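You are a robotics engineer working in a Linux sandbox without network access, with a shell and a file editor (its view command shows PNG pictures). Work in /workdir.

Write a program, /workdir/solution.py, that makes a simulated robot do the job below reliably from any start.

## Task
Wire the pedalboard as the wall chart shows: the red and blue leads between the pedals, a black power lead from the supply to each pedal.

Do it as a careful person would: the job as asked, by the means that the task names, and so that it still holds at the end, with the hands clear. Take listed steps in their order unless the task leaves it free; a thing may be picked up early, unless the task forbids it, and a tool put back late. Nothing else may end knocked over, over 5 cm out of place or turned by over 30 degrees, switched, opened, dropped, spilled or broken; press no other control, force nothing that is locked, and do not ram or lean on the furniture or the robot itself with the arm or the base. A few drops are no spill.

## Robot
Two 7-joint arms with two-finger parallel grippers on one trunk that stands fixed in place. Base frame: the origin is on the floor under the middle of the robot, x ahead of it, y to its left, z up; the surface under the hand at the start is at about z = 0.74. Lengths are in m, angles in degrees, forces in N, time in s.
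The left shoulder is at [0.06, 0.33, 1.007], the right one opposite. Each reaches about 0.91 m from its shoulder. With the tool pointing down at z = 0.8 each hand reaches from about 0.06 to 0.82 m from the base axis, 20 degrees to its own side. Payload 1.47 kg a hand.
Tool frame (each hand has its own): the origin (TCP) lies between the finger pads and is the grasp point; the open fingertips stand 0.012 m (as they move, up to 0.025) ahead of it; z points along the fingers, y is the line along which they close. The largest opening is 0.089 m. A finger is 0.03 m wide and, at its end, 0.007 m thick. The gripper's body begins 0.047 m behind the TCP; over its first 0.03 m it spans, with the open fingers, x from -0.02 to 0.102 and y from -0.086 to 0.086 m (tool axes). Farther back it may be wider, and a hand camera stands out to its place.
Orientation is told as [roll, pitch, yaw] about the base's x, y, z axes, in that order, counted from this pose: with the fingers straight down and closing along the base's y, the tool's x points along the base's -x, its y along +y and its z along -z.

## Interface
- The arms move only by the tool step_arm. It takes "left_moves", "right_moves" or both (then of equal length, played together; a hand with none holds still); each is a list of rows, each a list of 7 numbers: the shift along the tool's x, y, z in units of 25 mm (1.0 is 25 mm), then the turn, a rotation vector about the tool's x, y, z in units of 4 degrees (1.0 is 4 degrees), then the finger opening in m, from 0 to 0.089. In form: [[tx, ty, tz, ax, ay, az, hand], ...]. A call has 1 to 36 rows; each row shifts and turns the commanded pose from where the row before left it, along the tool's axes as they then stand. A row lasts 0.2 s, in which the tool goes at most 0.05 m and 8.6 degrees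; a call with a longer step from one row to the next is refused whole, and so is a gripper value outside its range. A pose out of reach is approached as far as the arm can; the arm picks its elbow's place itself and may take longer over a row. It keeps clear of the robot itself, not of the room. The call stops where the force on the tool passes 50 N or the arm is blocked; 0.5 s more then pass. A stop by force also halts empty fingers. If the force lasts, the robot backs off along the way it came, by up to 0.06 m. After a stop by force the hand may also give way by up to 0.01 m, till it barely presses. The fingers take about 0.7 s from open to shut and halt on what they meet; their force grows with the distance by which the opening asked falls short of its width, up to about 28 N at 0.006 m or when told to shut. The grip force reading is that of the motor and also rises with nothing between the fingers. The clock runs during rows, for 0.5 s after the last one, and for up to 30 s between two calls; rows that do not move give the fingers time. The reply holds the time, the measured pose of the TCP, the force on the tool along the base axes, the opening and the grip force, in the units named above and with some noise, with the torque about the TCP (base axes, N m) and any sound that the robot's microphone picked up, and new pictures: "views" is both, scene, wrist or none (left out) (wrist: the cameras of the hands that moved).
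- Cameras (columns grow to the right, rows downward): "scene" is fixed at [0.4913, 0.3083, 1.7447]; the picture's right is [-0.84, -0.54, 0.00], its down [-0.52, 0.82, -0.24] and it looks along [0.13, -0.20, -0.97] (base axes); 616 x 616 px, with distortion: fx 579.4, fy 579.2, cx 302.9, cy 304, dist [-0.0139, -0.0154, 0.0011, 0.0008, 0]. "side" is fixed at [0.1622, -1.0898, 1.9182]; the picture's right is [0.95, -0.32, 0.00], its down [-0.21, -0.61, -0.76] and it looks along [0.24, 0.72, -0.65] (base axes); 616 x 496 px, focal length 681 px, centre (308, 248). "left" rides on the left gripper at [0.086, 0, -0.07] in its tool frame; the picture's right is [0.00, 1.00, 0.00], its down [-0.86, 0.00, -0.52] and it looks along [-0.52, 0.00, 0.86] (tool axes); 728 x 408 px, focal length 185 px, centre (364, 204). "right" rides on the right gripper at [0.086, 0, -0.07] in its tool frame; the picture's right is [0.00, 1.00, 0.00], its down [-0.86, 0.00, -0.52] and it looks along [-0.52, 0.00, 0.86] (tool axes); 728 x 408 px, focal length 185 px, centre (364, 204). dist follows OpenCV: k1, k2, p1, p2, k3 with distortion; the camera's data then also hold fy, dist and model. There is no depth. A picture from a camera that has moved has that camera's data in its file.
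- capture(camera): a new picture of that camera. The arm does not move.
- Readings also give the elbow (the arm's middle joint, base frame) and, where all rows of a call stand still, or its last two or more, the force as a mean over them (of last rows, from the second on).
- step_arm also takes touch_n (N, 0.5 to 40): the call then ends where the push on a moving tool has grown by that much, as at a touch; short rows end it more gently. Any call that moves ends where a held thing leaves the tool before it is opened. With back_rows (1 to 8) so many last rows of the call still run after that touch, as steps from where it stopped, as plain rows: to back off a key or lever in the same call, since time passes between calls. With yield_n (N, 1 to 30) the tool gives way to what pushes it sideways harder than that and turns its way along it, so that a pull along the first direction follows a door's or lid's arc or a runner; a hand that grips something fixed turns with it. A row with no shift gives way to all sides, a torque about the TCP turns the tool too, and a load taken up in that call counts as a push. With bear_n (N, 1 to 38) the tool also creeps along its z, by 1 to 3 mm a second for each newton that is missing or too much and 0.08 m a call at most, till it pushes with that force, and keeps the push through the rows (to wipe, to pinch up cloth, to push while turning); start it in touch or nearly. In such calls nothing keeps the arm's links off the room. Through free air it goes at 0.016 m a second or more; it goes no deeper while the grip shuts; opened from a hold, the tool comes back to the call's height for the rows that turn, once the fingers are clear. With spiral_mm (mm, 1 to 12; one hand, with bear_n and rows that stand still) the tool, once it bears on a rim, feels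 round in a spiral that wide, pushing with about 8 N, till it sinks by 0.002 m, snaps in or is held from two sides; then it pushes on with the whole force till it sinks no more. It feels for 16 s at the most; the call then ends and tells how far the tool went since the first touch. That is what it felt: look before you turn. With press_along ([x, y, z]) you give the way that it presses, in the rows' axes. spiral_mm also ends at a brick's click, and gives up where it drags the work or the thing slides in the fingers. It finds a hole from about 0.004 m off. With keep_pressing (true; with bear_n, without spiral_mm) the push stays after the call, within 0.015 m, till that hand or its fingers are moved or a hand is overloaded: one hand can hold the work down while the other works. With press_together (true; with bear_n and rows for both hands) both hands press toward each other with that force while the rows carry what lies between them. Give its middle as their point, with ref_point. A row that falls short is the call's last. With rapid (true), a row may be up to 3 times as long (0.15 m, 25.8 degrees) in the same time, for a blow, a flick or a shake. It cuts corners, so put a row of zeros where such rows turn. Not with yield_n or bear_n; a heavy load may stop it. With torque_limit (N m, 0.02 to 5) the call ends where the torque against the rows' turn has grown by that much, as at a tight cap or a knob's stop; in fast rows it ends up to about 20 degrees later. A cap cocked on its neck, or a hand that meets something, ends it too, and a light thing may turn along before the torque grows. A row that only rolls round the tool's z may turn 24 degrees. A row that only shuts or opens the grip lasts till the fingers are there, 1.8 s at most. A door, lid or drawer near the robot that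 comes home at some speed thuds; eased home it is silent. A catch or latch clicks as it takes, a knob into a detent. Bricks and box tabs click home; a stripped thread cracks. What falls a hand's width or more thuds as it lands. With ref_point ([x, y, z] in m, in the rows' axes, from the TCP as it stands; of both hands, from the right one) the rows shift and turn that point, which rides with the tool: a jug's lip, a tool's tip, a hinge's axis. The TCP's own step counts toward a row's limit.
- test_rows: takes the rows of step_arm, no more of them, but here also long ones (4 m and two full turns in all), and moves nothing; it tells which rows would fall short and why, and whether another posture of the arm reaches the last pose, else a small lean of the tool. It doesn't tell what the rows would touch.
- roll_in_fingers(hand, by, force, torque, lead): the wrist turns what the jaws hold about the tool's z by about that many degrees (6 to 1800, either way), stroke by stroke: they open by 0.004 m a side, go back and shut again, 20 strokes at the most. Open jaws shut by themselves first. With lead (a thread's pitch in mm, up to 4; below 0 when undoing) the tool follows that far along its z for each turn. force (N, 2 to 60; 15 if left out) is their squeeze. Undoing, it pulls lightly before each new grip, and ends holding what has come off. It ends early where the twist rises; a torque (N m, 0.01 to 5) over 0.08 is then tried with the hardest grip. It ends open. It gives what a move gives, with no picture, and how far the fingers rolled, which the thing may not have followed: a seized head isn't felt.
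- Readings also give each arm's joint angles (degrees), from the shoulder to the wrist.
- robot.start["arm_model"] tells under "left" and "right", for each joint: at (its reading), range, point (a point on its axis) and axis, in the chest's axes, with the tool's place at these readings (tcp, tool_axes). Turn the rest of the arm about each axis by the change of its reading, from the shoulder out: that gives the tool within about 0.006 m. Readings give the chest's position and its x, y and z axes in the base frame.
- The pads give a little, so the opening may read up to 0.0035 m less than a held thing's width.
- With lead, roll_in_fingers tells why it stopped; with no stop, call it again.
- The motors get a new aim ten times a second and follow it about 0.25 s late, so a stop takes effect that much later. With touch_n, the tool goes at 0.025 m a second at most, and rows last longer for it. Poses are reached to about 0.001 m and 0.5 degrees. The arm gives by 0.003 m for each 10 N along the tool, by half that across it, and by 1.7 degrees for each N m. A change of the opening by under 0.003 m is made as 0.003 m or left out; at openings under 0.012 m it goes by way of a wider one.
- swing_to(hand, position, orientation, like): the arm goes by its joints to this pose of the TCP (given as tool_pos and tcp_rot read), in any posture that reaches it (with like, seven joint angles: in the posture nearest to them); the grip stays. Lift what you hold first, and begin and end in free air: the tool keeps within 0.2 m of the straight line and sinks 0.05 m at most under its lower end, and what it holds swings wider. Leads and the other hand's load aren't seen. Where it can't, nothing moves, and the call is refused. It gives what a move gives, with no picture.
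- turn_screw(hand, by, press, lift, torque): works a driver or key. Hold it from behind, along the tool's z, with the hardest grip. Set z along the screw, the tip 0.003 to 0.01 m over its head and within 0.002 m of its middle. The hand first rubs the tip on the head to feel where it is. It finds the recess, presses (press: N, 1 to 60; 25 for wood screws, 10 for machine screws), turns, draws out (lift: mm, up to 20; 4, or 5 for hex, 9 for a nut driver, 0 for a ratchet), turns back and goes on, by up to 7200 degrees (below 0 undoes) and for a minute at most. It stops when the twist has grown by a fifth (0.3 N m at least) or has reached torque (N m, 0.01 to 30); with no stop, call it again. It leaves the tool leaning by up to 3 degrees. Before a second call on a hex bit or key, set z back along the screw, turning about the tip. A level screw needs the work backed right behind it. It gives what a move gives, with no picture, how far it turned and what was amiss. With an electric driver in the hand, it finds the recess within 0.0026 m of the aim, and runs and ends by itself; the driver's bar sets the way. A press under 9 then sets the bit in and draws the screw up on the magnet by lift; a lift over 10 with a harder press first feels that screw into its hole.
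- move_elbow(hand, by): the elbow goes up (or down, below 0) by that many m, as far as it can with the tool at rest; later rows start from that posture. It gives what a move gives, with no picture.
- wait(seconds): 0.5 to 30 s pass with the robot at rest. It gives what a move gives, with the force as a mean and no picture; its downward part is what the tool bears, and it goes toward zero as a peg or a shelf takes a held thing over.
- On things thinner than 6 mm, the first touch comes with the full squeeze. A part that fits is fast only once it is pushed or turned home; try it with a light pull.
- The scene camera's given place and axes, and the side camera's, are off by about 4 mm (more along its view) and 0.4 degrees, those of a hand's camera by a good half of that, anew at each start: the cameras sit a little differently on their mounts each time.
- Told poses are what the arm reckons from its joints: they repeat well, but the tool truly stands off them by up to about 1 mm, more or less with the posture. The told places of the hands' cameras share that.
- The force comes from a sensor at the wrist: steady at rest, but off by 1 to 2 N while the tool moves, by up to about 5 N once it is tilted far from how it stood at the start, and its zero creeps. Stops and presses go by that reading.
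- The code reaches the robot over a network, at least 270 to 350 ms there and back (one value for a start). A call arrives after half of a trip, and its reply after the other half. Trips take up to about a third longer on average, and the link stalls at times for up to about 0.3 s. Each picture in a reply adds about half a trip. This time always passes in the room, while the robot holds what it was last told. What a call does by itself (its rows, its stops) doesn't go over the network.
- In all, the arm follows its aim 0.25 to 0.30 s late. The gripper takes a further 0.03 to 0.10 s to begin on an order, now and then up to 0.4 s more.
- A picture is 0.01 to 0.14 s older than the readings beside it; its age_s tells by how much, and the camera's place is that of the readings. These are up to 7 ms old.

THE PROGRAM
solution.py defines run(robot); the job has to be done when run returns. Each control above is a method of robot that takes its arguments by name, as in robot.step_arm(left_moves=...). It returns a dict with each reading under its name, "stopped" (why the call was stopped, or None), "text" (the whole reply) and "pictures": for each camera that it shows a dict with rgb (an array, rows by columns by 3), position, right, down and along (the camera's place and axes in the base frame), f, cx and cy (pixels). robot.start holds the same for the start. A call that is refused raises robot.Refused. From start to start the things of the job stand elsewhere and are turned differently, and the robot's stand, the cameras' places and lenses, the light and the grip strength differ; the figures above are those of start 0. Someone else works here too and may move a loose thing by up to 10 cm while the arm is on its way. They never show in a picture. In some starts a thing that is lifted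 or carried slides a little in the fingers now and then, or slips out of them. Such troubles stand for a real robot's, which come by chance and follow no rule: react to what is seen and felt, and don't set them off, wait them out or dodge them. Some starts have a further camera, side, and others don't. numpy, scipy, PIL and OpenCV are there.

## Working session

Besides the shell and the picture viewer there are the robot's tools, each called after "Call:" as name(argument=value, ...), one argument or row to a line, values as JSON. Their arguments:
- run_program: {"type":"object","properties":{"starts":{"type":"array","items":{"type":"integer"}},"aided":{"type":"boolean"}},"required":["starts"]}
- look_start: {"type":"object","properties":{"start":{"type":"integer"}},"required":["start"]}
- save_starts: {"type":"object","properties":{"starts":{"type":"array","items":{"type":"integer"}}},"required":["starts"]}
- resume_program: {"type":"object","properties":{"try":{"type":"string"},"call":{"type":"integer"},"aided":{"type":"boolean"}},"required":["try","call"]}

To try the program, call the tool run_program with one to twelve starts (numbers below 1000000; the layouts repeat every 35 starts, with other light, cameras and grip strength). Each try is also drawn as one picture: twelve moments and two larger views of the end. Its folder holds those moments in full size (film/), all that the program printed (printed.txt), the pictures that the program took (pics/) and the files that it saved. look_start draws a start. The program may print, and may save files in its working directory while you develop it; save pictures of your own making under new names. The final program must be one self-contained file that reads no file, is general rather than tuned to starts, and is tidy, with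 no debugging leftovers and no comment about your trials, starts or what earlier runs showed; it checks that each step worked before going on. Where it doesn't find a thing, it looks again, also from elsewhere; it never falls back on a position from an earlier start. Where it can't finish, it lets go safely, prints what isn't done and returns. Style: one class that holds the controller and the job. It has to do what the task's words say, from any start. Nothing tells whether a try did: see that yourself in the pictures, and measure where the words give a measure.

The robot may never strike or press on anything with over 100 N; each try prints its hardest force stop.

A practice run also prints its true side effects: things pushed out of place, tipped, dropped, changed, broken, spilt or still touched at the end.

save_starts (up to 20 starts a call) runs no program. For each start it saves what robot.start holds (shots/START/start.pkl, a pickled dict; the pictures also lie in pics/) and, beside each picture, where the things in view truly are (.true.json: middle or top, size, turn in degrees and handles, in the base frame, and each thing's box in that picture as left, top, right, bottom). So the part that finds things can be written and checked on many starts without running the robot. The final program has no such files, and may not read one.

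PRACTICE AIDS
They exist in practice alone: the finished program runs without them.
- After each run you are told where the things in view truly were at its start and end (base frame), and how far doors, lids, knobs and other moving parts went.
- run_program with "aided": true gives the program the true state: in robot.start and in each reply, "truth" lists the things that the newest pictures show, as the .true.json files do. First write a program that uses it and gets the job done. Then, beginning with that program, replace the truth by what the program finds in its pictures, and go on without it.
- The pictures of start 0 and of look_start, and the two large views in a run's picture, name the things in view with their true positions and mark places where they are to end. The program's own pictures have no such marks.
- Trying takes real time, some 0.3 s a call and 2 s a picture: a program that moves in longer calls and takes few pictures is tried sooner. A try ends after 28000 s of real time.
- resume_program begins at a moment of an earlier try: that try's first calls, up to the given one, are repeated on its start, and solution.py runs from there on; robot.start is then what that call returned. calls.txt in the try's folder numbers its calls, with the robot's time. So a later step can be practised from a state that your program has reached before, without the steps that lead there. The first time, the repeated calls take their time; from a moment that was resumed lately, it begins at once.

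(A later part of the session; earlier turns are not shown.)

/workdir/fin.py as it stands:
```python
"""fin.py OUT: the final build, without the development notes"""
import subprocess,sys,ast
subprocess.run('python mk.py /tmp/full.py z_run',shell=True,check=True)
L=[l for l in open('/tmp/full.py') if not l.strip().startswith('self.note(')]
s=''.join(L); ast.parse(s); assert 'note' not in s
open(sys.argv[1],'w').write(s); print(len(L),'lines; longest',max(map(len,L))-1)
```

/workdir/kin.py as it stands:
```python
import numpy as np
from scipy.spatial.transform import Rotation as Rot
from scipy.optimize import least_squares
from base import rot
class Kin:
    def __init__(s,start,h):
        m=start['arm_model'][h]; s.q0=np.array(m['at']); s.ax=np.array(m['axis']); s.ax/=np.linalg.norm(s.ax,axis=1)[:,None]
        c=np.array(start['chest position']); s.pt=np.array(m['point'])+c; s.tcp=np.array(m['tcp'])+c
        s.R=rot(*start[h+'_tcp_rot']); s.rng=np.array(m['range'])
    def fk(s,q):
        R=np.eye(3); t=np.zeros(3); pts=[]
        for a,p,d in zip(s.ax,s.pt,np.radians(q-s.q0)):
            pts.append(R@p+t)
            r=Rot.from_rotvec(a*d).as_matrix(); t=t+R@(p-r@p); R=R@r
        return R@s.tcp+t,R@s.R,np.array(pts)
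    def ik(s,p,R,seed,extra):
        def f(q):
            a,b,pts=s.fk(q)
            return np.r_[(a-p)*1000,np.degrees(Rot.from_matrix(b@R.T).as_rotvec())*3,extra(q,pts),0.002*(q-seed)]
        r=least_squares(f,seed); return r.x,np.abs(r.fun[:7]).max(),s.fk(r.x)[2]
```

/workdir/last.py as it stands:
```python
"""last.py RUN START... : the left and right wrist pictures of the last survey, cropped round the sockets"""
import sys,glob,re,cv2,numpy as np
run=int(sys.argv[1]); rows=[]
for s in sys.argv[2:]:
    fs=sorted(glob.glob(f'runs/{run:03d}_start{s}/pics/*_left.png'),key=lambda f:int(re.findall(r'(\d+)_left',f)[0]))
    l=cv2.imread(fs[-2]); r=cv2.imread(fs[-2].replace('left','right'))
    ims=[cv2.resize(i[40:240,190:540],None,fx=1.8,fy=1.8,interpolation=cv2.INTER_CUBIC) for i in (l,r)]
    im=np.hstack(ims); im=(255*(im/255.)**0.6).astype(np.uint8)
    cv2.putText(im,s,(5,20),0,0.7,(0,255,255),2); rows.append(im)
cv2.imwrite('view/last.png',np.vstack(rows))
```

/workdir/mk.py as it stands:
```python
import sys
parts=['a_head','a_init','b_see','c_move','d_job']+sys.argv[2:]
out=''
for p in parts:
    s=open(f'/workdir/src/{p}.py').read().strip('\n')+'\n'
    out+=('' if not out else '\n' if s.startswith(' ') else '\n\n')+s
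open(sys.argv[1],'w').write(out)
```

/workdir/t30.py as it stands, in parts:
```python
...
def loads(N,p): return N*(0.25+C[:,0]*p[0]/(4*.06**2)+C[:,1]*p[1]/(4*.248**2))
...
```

View /workdir/view/a.png

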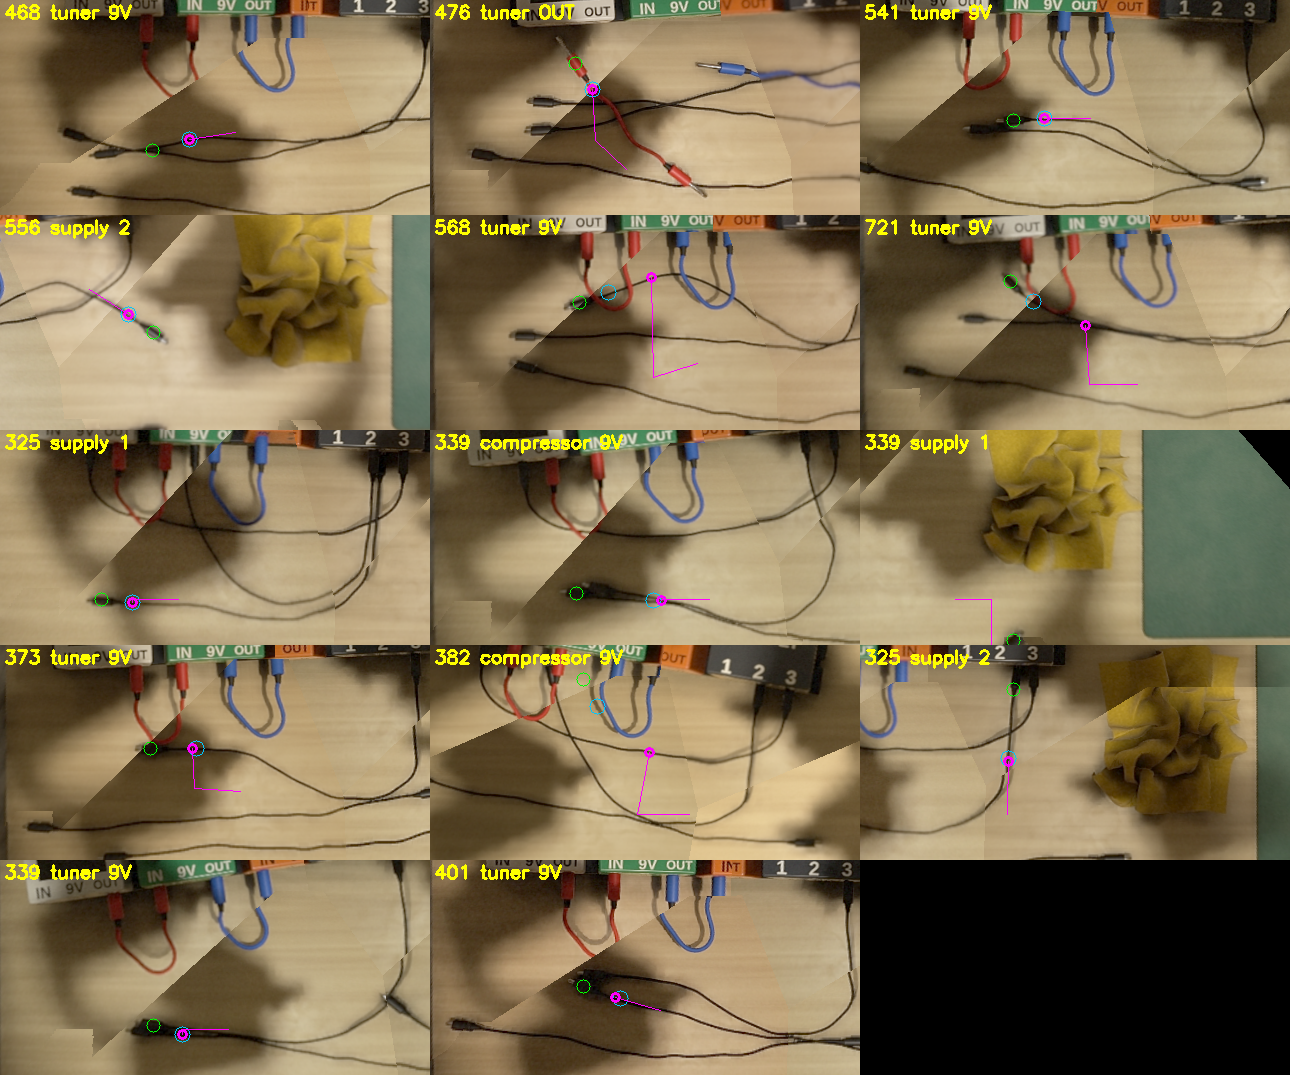

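```bash
cd /workdir; python fin.py solution.py && python lint.py solution.py; diff final_047.py solution.py | grep -c '^[<>]'
```

```text
1220 lines; longest 112
unused global run
unused def run
unused def __init__
unused local search_board row
undefined []
42
```

Call:
run_program(
  starts=[350030,721,455000,490004,525007,560010,595013,630016,665019,700022,735025,770028],
)

```text
start 350030: the program ran to its end; ended at 742 s after 292 calls; force stops 0; side effects: none; picture: runs/049_start350030/film.png
truly, at the start (base frame, m): red patch lead middle [0.574, 0.338, 0.744]; red patch plug middle [0.574, 0.446, 0.747], turned -2.0 degrees; red patch plug middle [0.574, 0.23, 0.747], turned -5.0 degrees; blue patch lead middle [0.585, 0.025, 0.744]; blue patch plug middle [0.588, 0.133, 0.747], turned -4.0 degrees; blue patch plug middle [0.582, -0.083, 0.747], turned -7.0 degrees; power lead middle [0.523, 0.1, 0.742]; power plug middle [0.54, 0.355, 0.746], turned -4.0 degrees; power plug middle [0.5, -0.154, 0.746], turned 176.0 degrees; power lead middle [0.5, 0.224, 0.743]; power plug middle [0.484, 0.478, 0.746], turned 3.0 degrees; power plug middle [0.517, -0.031, 0.746], turned -169.0 degrees; power lead middle [0.435, 0.098, 0.742]; power plug middle [0.411, 0.352, 0.746], turned 5.0 degrees; power plug middle [0.457, -0.157, 0.746], turned -175.0 degrees; pedalboard middle [0.697, 0.156, 0.778], turned -87.0 degrees
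truly, at the end (base frame, m): red patch lead middle [0.562, 0.262, 0.777]; red patch plug middle [0.63, 0.246, 0.782], turned 94.0 degrees; red patch plug middle [0.626, 0.298, 0.782], turned 95.0 degrees; blue patch lead middle [0.57, 0.144, 0.777]; blue patch plug middle [0.634, 0.18, 0.782], turned -86.0 degrees; blue patch plug middle [0.638, 0.128, 0.782], turned -86.0 degrees; power lead middle [0.511, 0.076, 0.757]; power plug middle [0.624, 0.212, 0.782], turned -82.0 degrees; power plug middle [0.64, -0.029, 0.782], turned 105.0 degrees; power lead middle [0.553, 0.127, 0.755]; power plug middle [0.616, 0.33, 0.782], turned -80.0 degrees; power plug middle [0.642, -0.063, 0.782], turned 102.0 degrees; power lead middle [0.504, 0.034, 0.758]; power plug middle [0.632, 0.095, 0.782], turned -81.0 degrees; power plug middle [0.638, 0.005, 0.782], turned -87.0 degrees; polishing cloth middle [0.597, -0.265, 0.752], its own corners [[0.548, -0.165, 0.742], [0.492, -0.34, 0.741], [0.696, -0.358, 0.741], [0.689, -0.172, 0.741]], 44% lying open
All ten plugs are home.

start 721: the program ran to its end; ended at 840 s after 334 calls; force stops 0; side effects: none; picture: runs/049_start721/film.png
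truly, at the start (base frame, m): red patch lead middle [0.613, 0.319, 0.744]; red patch plug middle [0.602, 0.426, 0.747], turned 4.0 degrees; red patch plug middle [0.623, 0.211, 0.747], turned -173.0 degrees; blue patch lead middle [0.585, -0.008, 0.744]; blue patch plug middle [0.6, 0.099, 0.747], turned -10.0 degrees; blue patch plug middle [0.57, -0.115, 0.747], turned -14.0 degrees; power lead middle [0.608, 0.076, 0.742]; power plug middle [0.605, 0.332, 0.746], turned -1.0 degrees; power plug middle [0.609, -0.18, 0.746], turned -180.0 degrees; power lead middle [0.542, 0.077, 0.742]; power plug middle [0.556, 0.332, 0.746], turned -3.0 degrees; power plug middle [0.525, -0.179, 0.746], turned 177.0 degrees; power lead middle [0.472, 0.157, 0.742]; power plug middle [0.488, 0.412, 0.746], turned -4.0 degrees; power plug middle [0.454, -0.098, 0.746], turned 176.0 degrees; pedalboard middle [0.728, 0.124, 0.778], turned -87.0 degrees
truly, at the end (base frame, m): red patch lead middle [0.603, 0.234, 0.778]; red patch plug middle [0.671, 0.215, 0.782], turned 92.0 degrees; red patch plug middle [0.669, 0.268, 0.782], turned 92.0 degrees; blue patch lead middle [0.607, 0.117, 0.777]; blue patch plug middle [0.673, 0.15, 0.782], turned -87.0 degrees; blue patch plug middle [0.674, 0.097, 0.782], turned -88.0 degrees; power lead middle [0.57, 0.059, 0.757]; power plug middle [0.663, 0.183, 0.782], turned 91.0 degrees; power plug middle [0.671, -0.06, 0.782], turned 92.0 degrees; power lead middle [0.584, 0.099, 0.758]; power plug middle [0.66, 0.3, 0.782], turned -84.0 degrees; power plug middle [0.672, -0.093, 0.782], turned 112.0 degrees; power lead middle [0.537, 0.012, 0.758]; power plug middle [0.667, 0.065, 0.782], turned -83.0 degrees; power plug middle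 [0.67, -0.026, 0.782], turned -100.0 degrees; polishing cloth middle [0.598, -0.315, 0.752], its own corners [[0.548, -0.215, 0.742], [0.492, -0.389, 0.741], [0.696, -0.408, 0.741], [0.689, -0.222, 0.741]], 44% lying open
Setback: the plug did not snap into tuner OUT
All ten plugs are home.

start 455000: the program ran to its end; ended at 694 s after 289 calls; force stops 1, the hardest at 50 N; side effects: none; picture: runs/049_start455000/film.png
truly, at the start (base frame, m): red patch lead middle [0.576, 0.281, 0.744]; red patch plug middle [0.593, 0.388, 0.747], turned -11.0 degrees; red patch plug middle [0.559, 0.174, 0.747], turned -14.0 degrees; blue patch lead middle [0.627, -0.051, 0.744]; blue patch plug middle [0.627, 0.057, 0.747], turned -2.0 degrees; blue patch plug middle [0.626, -0.159, 0.747], turned -6.0 degrees; power lead middle [0.536, 0.075, 0.742]; power plug middle [0.524, 0.331, 0.746], turned 3.0 degrees; power plug middle [0.546, -0.18, 0.746], turned -178.0 degrees; power lead middle [0.448, 0.054, 0.742]; power plug middle [0.46, 0.309, 0.746], turned -3.0 degrees; power plug middle [0.434, -0.202, 0.746], turned 177.0 degrees; power lead middle [0.397, 0.132, 0.742]; power plug middle [0.392, 0.387, 0.746], turned 1.0 degrees; power plug middle [0.399, -0.124, 0.746], turned -179.0 degrees; pedalboard middle [0.727, 0.089, 0.778], turned -87.0 degrees
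truly, at the end (base frame, m): red patch lead middle [0.59, 0.196, 0.778]; red patch plug middle [0.658, 0.179, 0.782], turned 93.0 degrees; red patch plug middle [0.655, 0.232, 0.782], turned 95.0 degrees; blue patch lead middle [0.595, 0.079, 0.777]; blue patch plug middle [0.661, 0.114, 0.782], turned 91.0 degrees; blue patch plug middle [0.661, 0.061, 0.782], turned -93.0 degrees; power lead middle [0.576, 0.062, 0.757]; power plug middle [0.644, 0.264, 0.782], turned -86.0 degrees; power plug middle [0.667, -0.129, 0.782], turned -91.0 degrees; power lead middle [0.537, 0.012, 0.757]; power plug middle [0.651, 0.146, 0.782], turned -85.0 degrees; power plug middle [0.665, -0.095, 0.782], turned 111.0 degrees; power lead middle [0.53, -0.029, 0.759]; power plug middle [0.658, 0.028, 0.782], turned -84.0 degrees; power plug middle [0.663, -0.062, 0.782], turned -88.0 degrees; polishing cloth middle [0.598, -0.315, 0.752], its own corners [[0.548, -0.215, 0.742], [0.492, -0.389, 0.741], [0.696, -0.408, 0.741], [0.689, -0.222, 0.741]], 44% lying open
All ten plugs are home.

start 490004: the program ran to its end; ended at 699 s after 285 calls; force stops 0; side effects: none; picture: runs/049_start490004/film.png
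truly, at the start (base frame, m): red patch lead middle [0.535, 0.32, 0.744]; red patch plug middle [0.526, 0.428, 0.747], turned 2.0 degrees; red patch plug middle [0.543, 0.212, 0.747], turned -1.0 degrees; blue patch lead middle [0.546, -0.069, 0.744]; blue patch plug middle [0.548, 0.039, 0.747], turned -3.0 degrees; blue patch plug middle [0.544, -0.177, 0.747], turned -7.0 degrees; power lead middle [0.473, 0.169, 0.742]; power plug middle [0.476, 0.424, 0.746], turned -1.0 degrees; power plug middle [0.466, -0.087, 0.746], turned 179.0 degrees; power lead middle [0.498, 0.098, 0.742]; power plug middle [0.505, 0.354, 0.746], turned -2.0 degrees; power plug middle [0.487, -0.157, 0.746], turned 178.0 degrees; power lead middle [0.401, 0.019, 0.742]; power plug middle [0.391, 0.274, 0.746], turned 2.0 degrees; power plug middle [0.408, -0.237, 0.746], turned -178.0 degrees; polishing cloth middle [0.547, -0.315, 0.752], its own corners [[0.498, -0.215, 0.742], [0.442, -0.39, 0.741], [0.646, -0.408, 0.741], [0.639, -0.222, 0.741]], 44% lying open
truly, at the end (base frame, m): red patch lead middle [0.547, 0.203, 0.777]; red patch plug middle [0.613, 0.177, 0.782], turned 87.0 degrees; red patch plug middle [0.616, 0.23, 0.782], turned 96.0 degrees; blue patch lead middle [0.54, 0.085, 0.777]; blue patch plug middle [0.609, 0.112, 0.782], turned 74.0 degrees; blue patch plug middle [0.606, 0.06, 0.782], turned -94.0 degrees; power lead middle [0.519, 0.07, 0.757]; power plug middle [0.609, 0.263, 0.782], turned -91.0 degrees; power plug middle [0.586, -0.13, 0.782], turned -103.0 degrees; power lead middle [0.474, 0.026, 0.757]; power plug middle [0.602, 0.145, 0.782], turned -91.0 degrees; power plug middle [0.588, -0.096, 0.782], turned -109.0 degrees; power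 lead middle [0.462, -0.023, 0.758]; power plug middle [0.595, 0.027, 0.781], turned -80.0 degrees; power plug middle [0.59, -0.062, 0.782], turned 98.0 degrees; polishing cloth middle [0.547, -0.315, 0.752], its own corners [[0.498, -0.215, 0.742], [0.442, -0.39, 0.741], [0.646, -0.408, 0.741], [0.639, -0.222, 0.741]], 44% lying open
All ten plugs are home.

start 525007: the program ran to its end; ended at 773 s after 310 calls; force stops 0; side effects: none; picture: runs/049_start525007/film.png
truly, at the start (base frame, m): red patch lead middle [0.626, 0.314, 0.744]; red patch plug middle [0.617, 0.422, 0.747], turned 2.0 degrees; red patch plug middle [0.635, 0.206, 0.747], turned -1.0 degrees; blue patch lead middle [0.626, -0.074, 0.744]; blue patch plug middle [0.62, 0.034, 0.747], turned 1.0 degrees; blue patch plug middle [0.632, -0.181, 0.747], turned -2.0 degrees; power lead middle [0.581, 0.077, 0.742]; power plug middle [0.583, 0.332, 0.746], turned -1.0 degrees; power plug middle [0.577, -0.179, 0.746], turned 179.0 degrees; power lead middle [0.496, 0.127, 0.742]; power plug middle [0.534, 0.379, 0.746], turned -9.0 degrees; power plug middle [0.455, -0.126, 0.746], turned 171.0 degrees; power lead middle [0.502, 0.006, 0.743]; power plug middle [0.514, 0.261, 0.746], turned -9.0 degrees; power plug middle [0.487, -0.25, 0.746], turned 177.0 degrees; polishing cloth middle [0.647, -0.315, 0.752], its own corners [[0.598, -0.215, 0.742], [0.542, -0.39, 0.741], [0.746, -0.408, 0.741], [0.739, -0.222, 0.741]], 44% lying open
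truly, at the end (base frame, m): red patch lead middle [0.603, 0.23, 0.777]; red patch plug middle [0.671, 0.213, 0.782], turned 94.0 degrees; red patch plug middle [0.667, 0.265, 0.782], turned 95.0 degrees; blue patch lead middle [0.61, 0.112, 0.777]; blue patch plug middle [0.675, 0.148, 0.782], turned -81.0 degrees; blue patch plug middle [0.678, 0.095, 0.782], turned -87.0 degrees; power lead middle [0.59, 0.096, 0.756]; power plug middle [0.657, 0.298, 0.782], turned -84.0 degrees; power plug middle [0.681, -0.095, 0.782], turned -105.0 degrees; power lead middle [0.551, 0.049, 0.758]; power plug middle [0.664, 0.18, 0.782], turned -83.0 degrees; power plug middle [0.679, -0.062, 0.782], turned 98.0 degrees; power lead middle [0.548, -0.012, 0.759]; power plug middle [0.672, 0.062, 0.782], turned -86.0 degrees; power plug middle [0.677, -0.028, 0.782], turned -90.0 degrees; polishing cloth middle [0.647, -0.315, 0.752], its own corners [[0.598, -0.215, 0.742], [0.542, -0.39, 0.741], [0.746, -0.408, 0.741], [0.739, -0.222, 0.741]], 44% lying open
All ten plugs are home.

start 560010: the program ran to its end; ended at 718 s after 290 calls; force stops 0; side effects: none; picture: runs/049_start560010/film.png
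truly, at the start (base frame, m): red patch lead middle [0.587, 0.387, 0.744]; red patch plug middle [0.595, 0.495, 0.747], turned -7.0 degrees; red patch plug middle [0.579, 0.28, 0.747], turned -10.0 degrees; blue patch lead middle [0.584, 0.083, 0.744]; blue patch plug middle [0.577, 0.191, 0.747], turned 1.0 degrees; blue patch plug middle [0.59, -0.025, 0.747], turned -2.0 degrees; power lead middle [0.517, 0.162, 0.742]; power plug middle [0.494, 0.417, 0.746], turned 5.0 degrees; power plug middle [0.536, -0.093, 0.746], turned -175.0 degrees; power lead middle [0.449, 0.267, 0.742]; power plug middle [0.441, 0.523, 0.746], turned 2.0 degrees; power plug middle [0.454, 0.012, 0.746], turned -179.0 degrees; power lead middle [0.383, 0.114, 0.742]; power plug middle [0.377, 0.369, 0.746], turned 1.0 degrees; power plug middle [0.385, -0.142, 0.746], turned -179.0 degrees; polishing cloth middle [0.547, -0.215, 0.752], its own corners [[0.498, -0.115, 0.742], [0.442, -0.289, 0.741], [0.646, -0.308, 0.741], [0.639, -0.122, 0.741]], 44% lying open
truly, at the end (base frame, m): red patch lead middle [0.565, 0.292, 0.777]; red patch plug middle [0.631, 0.269, 0.782], turned 88.0 degrees; red patch plug middle [0.632, 0.321, 0.782], turned 107.0 degrees; blue patch lead middle [0.561, 0.174, 0.777]; blue patch plug middle [0.629, 0.203, 0.782], turned -87.0 degrees; blue patch plug middle [0.627, 0.151, 0.782], turned -91.0 degrees; power lead middle [0.54, 0.159, 0.757]; power plug middle [0.625, 0.354, 0.782], turned -90.0 degrees; power plug middle [0.614, -0.039, 0.782], turned -94.0 degrees; power lead middle [0.497, 0.111, 0.757]; power plug middle [0.621, 0.236, 0.782], turned -88.0 degrees; power plug middle [0.615, -0.005, 0.782], turned 96.0 degrees; power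 lead middle [0.486, 0.066, 0.759]; power plug middle [0.618, 0.119, 0.782], turned -91.0 degrees; power plug middle [0.616, 0.028, 0.782], turned -96.0 degrees; pedalboard middle [0.695, 0.172, 0.778], turned -92.0 degrees
All ten plugs are home.

start 595013: the program ran to its end; ended at 701 s after 285 calls; force stops 0; side effects: none; picture: runs/049_start595013/film.png
truly, at the start (base frame, m): red patch lead middle [0.537, 0.346, 0.744]; red patch plug middle [0.559, 0.452, 0.747], turned -14.0 degrees; red patch plug middle [0.514, 0.241, 0.747], turned -20.0 degrees; blue patch lead middle [0.546, -0.028, 0.744]; blue patch plug middle [0.567, 0.078, 0.747], turned -13.0 degrees; blue patch plug middle [0.526, -0.134, 0.747], turned -16.0 degrees; power lead middle [0.476, 0.137, 0.742]; power plug middle [0.475, 0.39, 0.746], turned 5.0 degrees; power plug middle [0.468, -0.116, 0.746], turned 179.0 degrees; power lead middle [0.485, 0.202, 0.743]; power plug middle [0.439, 0.453, 0.746], turned 7.0 degrees; power plug middle [0.5, -0.049, 0.746], turned 167.0 degrees; power lead middle [0.387, 0.12, 0.742]; power plug middle [0.375, 0.376, 0.746], turned 3.0 degrees; power plug middle [0.397, -0.135, 0.746], turned -178.0 degrees; polishing cloth middle [0.547, -0.265, 0.752], its own corners [[0.498, -0.165, 0.742], [0.442, -0.34, 0.741], [0.646, -0.358, 0.741], [0.639, -0.172, 0.741]], 44% lying open
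truly, at the end (base frame, m): red patch lead middle [0.529, 0.254, 0.777]; red patch plug middle [0.596, 0.233, 0.782], turned 90.0 degrees; red patch plug middle [0.595, 0.285, 0.782], turned 95.0 degrees; blue patch lead middle [0.53, 0.136, 0.777]; blue patch plug middle [0.596, 0.167, 0.782], turned 89.0 degrees; blue patch plug middle [0.597, 0.115, 0.782], turned 93.0 degrees; power lead middle [0.467, 0.072, 0.757]; power plug middle [0.588, 0.2, 0.782], turned -86.0 degrees; power plug middle [0.59, -0.042, 0.782], turned -98.0 degrees; power lead middle [0.51, 0.12, 0.757]; power plug middle [0.587, 0.318, 0.782], turned -81.0 degrees; power plug middle [0.59, -0.075, 0.782], turned 93.0 degrees; power lead middle [0.458, 0.029, 0.758]; power plug middle [0.589, 0.082, 0.782], turned -80.0 degrees; power plug middle [0.589, -0.008, 0.782], turned 103.0 degrees; polishing cloth middle [0.547, -0.265, 0.752], its own corners [[0.498, -0.165, 0.742], [0.442, -0.34, 0.741], [0.646, -0.358, 0.741], [0.639, -0.172, 0.741]], 44% lying open
All ten plugs are home.

start 630016: the program ran to its end; ended at 744 s after 295 calls; force stops 0; side effects: none; picture: runs/049_start630016/film.png
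truly, at the start (base frame, m): red patch lead middle [0.58, 0.283, 0.744]; red patch plug middle [0.58, 0.391, 0.747], turned -3.0 degrees; red patch plug middle [0.58, 0.175, 0.747], turned -5.0 degrees; blue patch lead middle [0.586, -0.029, 0.744]; blue patch plug middle [0.596, 0.078, 0.747], turned -8.0 degrees; blue patch plug middle [0.575, -0.137, 0.747], turned -11.0 degrees; power lead middle [0.531, 0.049, 0.742]; power plug middle [0.555, 0.303, 0.746], turned -6.0 degrees; power plug middle [0.505, -0.206, 0.746], turned 174.0 degrees; power lead middle [0.478, 0.029, 0.742]; power plug middle [0.535, 0.277, 0.746], turned -23.0 degrees; power plug middle [0.448, -0.224, 0.746], turned 174.0 degrees; power lead middle [0.475, 0.181, 0.743]; power plug middle [0.486, 0.436, 0.746], turned -4.0 degrees; power plug middle [0.463, -0.074, 0.746], turned -180.0 degrees; polishing cloth middle [0.597, -0.315, 0.752], its own corners [[0.548, -0.215, 0.742], [0.492, -0.39, 0.741], [0.696, -0.408, 0.741], [0.689, -0.222, 0.741]], 44% lying open
truly, at the end (base frame, m): red patch lead middle [0.613, 0.265, 0.778]; red patch plug middle [0.678, 0.241, 0.782], turned 88.0 degrees; red patch plug middle [0.68, 0.294, 0.782], turned -101.0 degrees; blue patch lead middle [0.608, 0.147, 0.778]; blue patch plug middle [0.676, 0.176, 0.782], turned -83.0 degrees; blue patch plug middle [0.674, 0.124, 0.782], turned -92.0 degrees; power lead middle [0.586, 0.132, 0.757]; power plug middle [0.673, 0.327, 0.782], turned -89.0 degrees; power plug middle [0.658, -0.067, 0.782], turned -94.0 degrees; power lead middle [0.543, 0.085, 0.759]; power plug middle [0.669, 0.209, 0.782], turned -91.0 degrees; power plug middle [0.66, -0.033, 0.782], turned 138.0 degrees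; power lead middle [0.549, 0.068, 0.757]; power plug middle [0.664, 0.091, 0.782], turned 85.0 degrees; power plug middle [0.661, 0.001, 0.782], turned 90.0 degrees; polishing cloth middle [0.597, -0.315, 0.752], its own corners [[0.548, -0.215, 0.742], [0.492, -0.39, 0.741], [0.696, -0.408, 0.741], [0.689, -0.222, 0.741]], 44% lying open
All ten plugs are home.

start 665019: the program ran to its end; ended at 725 s after 288 calls; force stops 1, the hardest at 50 N; side effects: none; picture: runs/049_start665019/film.png
truly, at the start (base frame, m): red patch lead middle [0.465, 0.3, 0.744]; red patch plug middle [0.466, 0.408, 0.747], turned -3.0 degrees; red patch plug middle [0.464, 0.192, 0.747], turned -6.0 degrees; blue patch lead middle [0.472, -0.032, 0.744]; blue patch plug middle [0.465, 0.076, 0.747], turned 1.0 degrees; blue patch plug middle [0.478, -0.139, 0.747], turned -2.0 degrees; power lead middle [0.434, 0.132, 0.742]; power plug middle [0.424, 0.388, 0.746], turned 2.0 degrees; power plug middle [0.442, -0.123, 0.746], turned -178.0 degrees; power lead middle [0.339, 0.097, 0.742]; power plug middle [0.372, 0.341, 0.746], turned -1.0 degrees; power plug middle [0.299, -0.143, 0.746], turned -167.0 degrees; power lead middle [0.324, 0.016, 0.743]; power plug middle [0.342, 0.267, 0.746], turned -24.0 degrees; power plug middle [0.303, -0.238, 0.746], turned 170.0 degrees; pedalboard middle [0.628, 0.096, 0.778], turned -94.0 degrees
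truly, at the end (base frame, m): red patch lead middle [0.507, 0.219, 0.777]; red patch plug middle [0.572, 0.194, 0.782], turned 87.0 degrees; red patch plug middle [0.575, 0.246, 0.782], turned 90.0 degrees; blue patch lead middle [0.498, 0.101, 0.777]; blue patch plug middle [0.565, 0.129, 0.782], turned 83.0 degrees; blue patch plug middle [0.565, 0.076, 0.782], turned -95.0 degrees; power lead middle [0.477, 0.086, 0.757]; power plug middle [0.569, 0.279, 0.782], turned -92.0 degrees; power plug middle [0.545, -0.114, 0.782], turned -97.0 degrees; power lead middle [0.42, 0.001, 0.759]; power plug middle [0.554, 0.044, 0.782], turned -92.0 degrees; power plug middle [0.549, -0.046, 0.782], turned -104.0 degrees; power lead middle [0.433, 0.04, 0.757]; power plug middle [0.562, 0.162, 0.782], turned -91.0 degrees; power plug middle [0.547, -0.08, 0.782], turned 105.0 degrees; polishing cloth middle [0.498, -0.315, 0.752], its own corners [[0.448, -0.215, 0.742], [0.392, -0.39, 0.741], [0.596, -0.408, 0.741], [0.589, -0.222, 0.741]], 44% lying open
All ten plugs are home.

start 700022: the program ran to its end; ended at 770 s after 320 calls; force stops 0; side effects: none; picture: runs/049_start700022/film.png
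truly, at the start (base frame, m): red patch lead middle [0.597, 0.326, 0.744]; red patch plug middle [0.607, 0.434, 0.747], turned -8.0 degrees; red patch plug middle [0.586, 0.219, 0.747], turned -11.0 degrees; blue patch lead middle [0.588, -0.035, 0.744]; blue patch plug middle [0.57, 0.072, 0.747], turned 7.0 degrees; blue patch plug middle [0.605, -0.141, 0.747], turned 4.0 degrees; power lead middle [0.559, 0.157, 0.742]; power plug middle [0.557, 0.413, 0.746], turned 0.0 degrees; power plug middle [0.559, -0.098, 0.746], turned -180.0 degrees; power lead middle [0.461, 0.08, 0.742]; power plug middle [0.469, 0.335, 0.746], turned -2.0 degrees; power plug middle [0.45, -0.176, 0.746], turned 178.0 degrees; power lead middle [0.457, 0.125, 0.743]; power plug middle [0.424, 0.378, 0.746], turned 9.0 degrees; power plug middle [0.498, -0.128, 0.746], turned -172.0 degrees; polishing cloth middle [0.598, -0.265, 0.752], its own corners [[0.548, -0.165, 0.742], [0.492, -0.339, 0.741], [0.696, -0.358, 0.741], [0.689, -0.172, 0.741]], 44% lying open
truly, at the end (base frame, m): red patch lead middle [0.592, 0.277, 0.777]; red patch plug middle [0.659, 0.259, 0.782], turned 92.0 degrees; red patch plug middle [0.658, 0.311, 0.782], turned 105.0 degrees; blue patch lead middle [0.598, 0.159, 0.777]; blue patch plug middle [0.663, 0.193, 0.782], turned -82.0 degrees; blue patch plug middle [0.665, 0.141, 0.782], turned -88.0 degrees; power lead middle [0.578, 0.142, 0.757]; power plug middle [0.648, 0.343, 0.782], turned -83.0 degrees; power plug middle [0.665, -0.05, 0.782], turned 98.0 degrees; power lead middle [0.539, 0.09, 0.758]; power plug middle [0.653, 0.226, 0.782], turned -86.0 degrees; power plug middle [0.664, -0.016, 0.782], turned -96.0 degrees; power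 lead middle [0.53, 0.053, 0.757]; power plug middle [0.658, 0.108, 0.782], turned -87.0 degrees; power plug middle [0.662, 0.018, 0.782], turned -90.0 degrees; polishing cloth middle [0.598, -0.265, 0.752], its own corners [[0.548, -0.165, 0.742], [0.492, -0.339, 0.741], [0.697, -0.358, 0.741], [0.689, -0.172, 0.741]], 44% lying open
Setback: the plug did not snap into compressor IN
All ten plugs are home.

start 735025: the program ran to its end; ended at 685 s after 275 calls; force stops 0; side effects: none; picture: runs/049_start735025/film.png
truly, at the start (base frame, m): red patch lead middle [0.595, 0.278, 0.744]; red patch plug middle [0.578, 0.385, 0.747], turned 7.0 degrees; red patch plug middle [0.611, 0.171, 0.747], turned 4.0 degrees; blue patch lead middle [0.607, -0.041, 0.744]; blue patch plug middle [0.614, 0.067, 0.747], turned -6.0 degrees; blue patch plug middle [0.601, -0.149, 0.747], turned -9.0 degrees; power lead middle [0.516, 0.051, 0.742]; power plug middle [0.525, 0.306, 0.746], turned -2.0 degrees; power plug middle [0.504, -0.205, 0.746], turned 178.0 degrees; power lead middle [0.492, 0.126, 0.742]; power plug middle [0.506, 0.381, 0.746], turned -3.0 degrees; power plug middle [0.475, -0.13, 0.746], turned 177.0 degrees; power lead middle [0.433, -0.023, 0.742]; power plug middle [0.433, 0.233, 0.746], turned 0.0 degrees; power plug middle [0.432, -0.279, 0.746], turned 180.0 degrees; pedalboard middle [0.723, 0.103, 0.778], turned -93.0 degrees
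truly, at the end (base frame, m): red patch lead middle [0.597, 0.226, 0.777]; red patch plug middle [0.662, 0.201, 0.782], turned 86.0 degrees; red patch plug middle [0.666, 0.253, 0.782], turned -98.0 degrees; blue patch lead middle [0.591, 0.108, 0.777]; blue patch plug middle [0.659, 0.135, 0.782], turned -86.0 degrees; blue patch plug middle [0.656, 0.083, 0.782], turned -93.0 degrees; power lead middle [0.569, 0.093, 0.757]; power plug middle [0.659, 0.286, 0.782], turned -91.0 degrees; power plug middle [0.638, -0.107, 0.782], turned -96.0 degrees; power lead middle [0.524, 0.048, 0.757]; power plug middle [0.652, 0.169, 0.782], turned -93.0 degrees; power plug middle [0.64, -0.073, 0.782], turned -114.0 degrees; power lead middle [0.514, -0.005, 0.758]; power plug middle [0.646, 0.051, 0.781], turned -82.0 degrees; power plug middle [0.642, -0.039, 0.782], turned 123.0 degrees; polishing cloth middle [0.598, -0.315, 0.752], its own corners [[0.548, -0.215, 0.742], [0.492, -0.389, 0.741], [0.696, -0.408, 0.741], [0.689, -0.222, 0.741]], 44% lying open
All ten plugs are home.

start 770028: the program ran to its end; ended at 784 s after 313 calls; force stops 0; side effects: none; picture: runs/049_start770028/film.png
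truly, at the start (base frame, m): red patch lead middle [0.606, 0.274, 0.744]; red patch plug middle [0.61, 0.382, 0.747], turned -4.0 degrees; red patch plug middle [0.602, 0.166, 0.747], turned -8.0 degrees; blue patch lead middle [0.564, 0.008, 0.744]; blue patch plug middle [0.559, 0.116, 0.747], turned 1.0 degrees; blue patch plug middle [0.572, -0.099, 0.747], turned -173.0 degrees; power lead middle [0.547, 0.077, 0.742]; power plug middle [0.533, 0.332, 0.746], turned 3.0 degrees; power plug middle [0.559, -0.179, 0.746], turned -177.0 degrees; power lead middle [0.476, 0.06, 0.743]; power plug middle [0.404, 0.303, 0.746], turned 14.0 degrees; power plug middle [0.504, -0.193, 0.746], turned -178.0 degrees; power lead middle [0.489, 0.167, 0.742]; power plug middle [0.507, 0.42, 0.746], turned -7.0 degrees; power plug middle [0.445, -0.084, 0.746], turned 176.0 degrees; pedalboard middle [0.719, 0.152, 0.778], turned -90.0 degrees
truly, at the end (base frame, m): red patch lead middle [0.594, 0.268, 0.778]; red patch plug middle [0.66, 0.247, 0.782], turned 90.0 degrees; red patch plug middle [0.66, 0.299, 0.782], turned 93.0 degrees; blue patch lead middle [0.593, 0.15, 0.777]; blue patch plug middle [0.66, 0.181, 0.782], turned -87.0 degrees; blue patch plug middle [0.659, 0.129, 0.782], turned -90.0 degrees; power lead middle [0.572, 0.135, 0.757]; power plug middle [0.652, 0.332, 0.782], turned -88.0 degrees; power plug middle [0.65, -0.062, 0.782], turned -95.0 degrees; power lead middle [0.53, 0.086, 0.757]; power plug middle [0.652, 0.214, 0.782], turned -87.0 degrees; power plug middle [0.65, -0.028, 0.782], turned -96.0 degrees; power lead middle [0.519, 0.049, 0.758]; power plug middle [0.651, 0.096, 0.782], turned -86.0 degrees; power plug middle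 [0.65, 0.006, 0.782], turned -135.0 degrees; polishing cloth middle [0.598, -0.315, 0.752], its own corners [[0.548, -0.215, 0.742], [0.492, -0.389, 0.741], [0.696, -0.408, 0.741], [0.689, -0.222, 0.741]], 44% lying open
All ten plugs are home.
```

```bash
cd /workdir; cp solution.py final_049.py; python last.py 49 455000 665019; for f in runs/04[0-6]*/notes.txt; do echo "$(echo $f | cut -d/ -f2) $(grep ' sockets ' $f | tail -1 | sed 's/.*\] //' | sed -E 's#/[-0-9.]+##g')"; done | awk '{m=0; for(i=2;i<=5;i++) if($i>m) m=$i; if(m>=4) print}' | head -30; echo; for f in runs/04[0-6]*/notes.txt; do grep ' sockets ' $f | tail -1 | sed 's/.*\] //' | sed -E 's#/[-0-9.]+##g' | cut -d' ' -f1-4; done | tr ' ' '\n' | sort -n | uniq -c | tr '\n' ';'; echo; grep -n "limit" runs/04[0-6]*/notes.txt | cut -c1-170 | head -20
```

```text
040_start175 6 5 5 4 2 4 4 4 3 5
040_start193 3 3 4 4 4 5 4 3 4 5
040_start206 4 4 4 3 2 -1 5 3 4 4
040_start339 4 4 4 4 3 -0 3 4 6 3
040_start444 3 4 4 4 4 3 4 3 4 5
040_start479 5 4 4 4 3 -0 3 4 4 4
041_start339 4 4 4 4 3 -1 3 4 3 4
041_start455 6 4 4 4 3 -1 3 4 4 4
041_start468 4 4 4 4 2 6
041_start476 3 4 3 3 -0 3 2 3 3 7
041_start492 4 5 4 4 2 -1 3 3 4 3
042_start468 5 4 5 4 2 4 3 5 4 5
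042_start523 4 5 3 4 3 5 4 4 4 4
042_start539 4 3 4 4 3 4 4 5 4 6
042_start541 3 3 3 4 2 3 3 6 3 5
042_start556 4 4 4 4 -2 -0 7
042_start568 5 5 4 4 4 3 4 5 5 4
045_start721 7 4 3 4 4 2 5 3 4 4
046_start701 6 3 4 3 3 3 4 3 3 3
046_start704 4 3 4 3 3 2 4 4 5 3
046_start707 5 5 4 4 2 4 5 3 4 4
046_start710 6 5 3 5 3 4 3 4 4 5
046_start716 5 4 3 4 1 4 4 5 4 4
046_start719 4 4 4 3 3 3 4 5 4 4
046_start721 4 4 4 4 3 4 4 5 3 5
046_start722 4 4 4 5 2 3 8 4 8 6
046_start725 6 4 4 4 2 3 4 4 4 5
046_start728 4 4 5 5 3 5 3 5 3 6
046_start731 6 4 4 4 3 3 4 5 5 6

      1 2;     27 3;     72 4;     17 5;      6 6;      1 7;
runs/046_start701/notes.txt:1:2 t=5 SETBACK the left arm was stopped (stopped (left hand): the force on the tool passed its limit at 50 N (the readings ar
```

View /workdir/view/last.png

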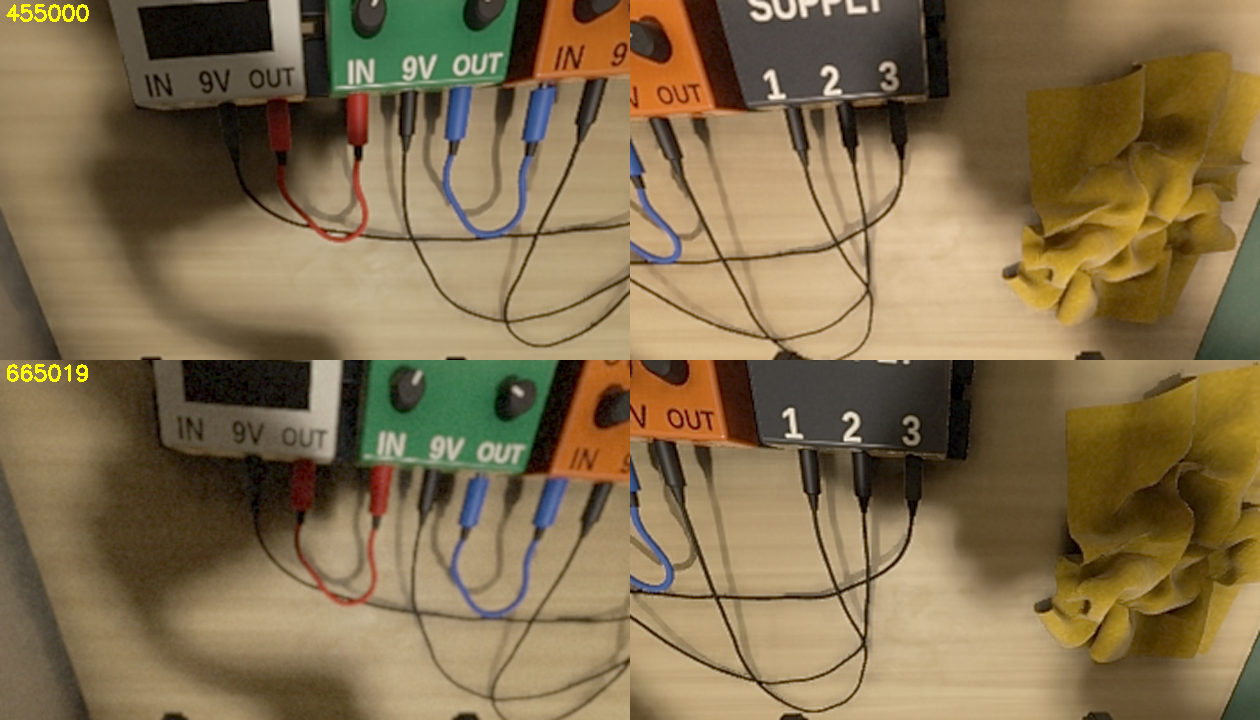

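```bash
cd /workdir; python - <<'E'
import glob,json,re
import numpy as np
from lg import *
for f in sorted(glob.glob('runs/04*/log.jsonl'))+sorted(glob.glob('runs/03[3-9]*/log.jsonl')):
    run,s=map(int,re.findall(r'(\d+)_start(\d+)',f)[0])
    for l in open(f):
        if 'passed its limit' in l:
            e=json.loads(l)
            if e['stopped'] and 'limit' in e['stopped']: print(run,s,e['n'],e['stopped'][:22],e.get('heard'))
E
```

```text
40 444 63 stopped in row 1 (righ None
40 444 259 stopped in row 1 (righ snap
41 339 74 stopped in row 1 (righ snap
42 523 276 stopped in row 1 (righ snap
46 701 2 stopped (left hand): t None
46 719 122 stopped in row 1 (righ snap
46 722 85 stopped in row 1 (righ snap
```

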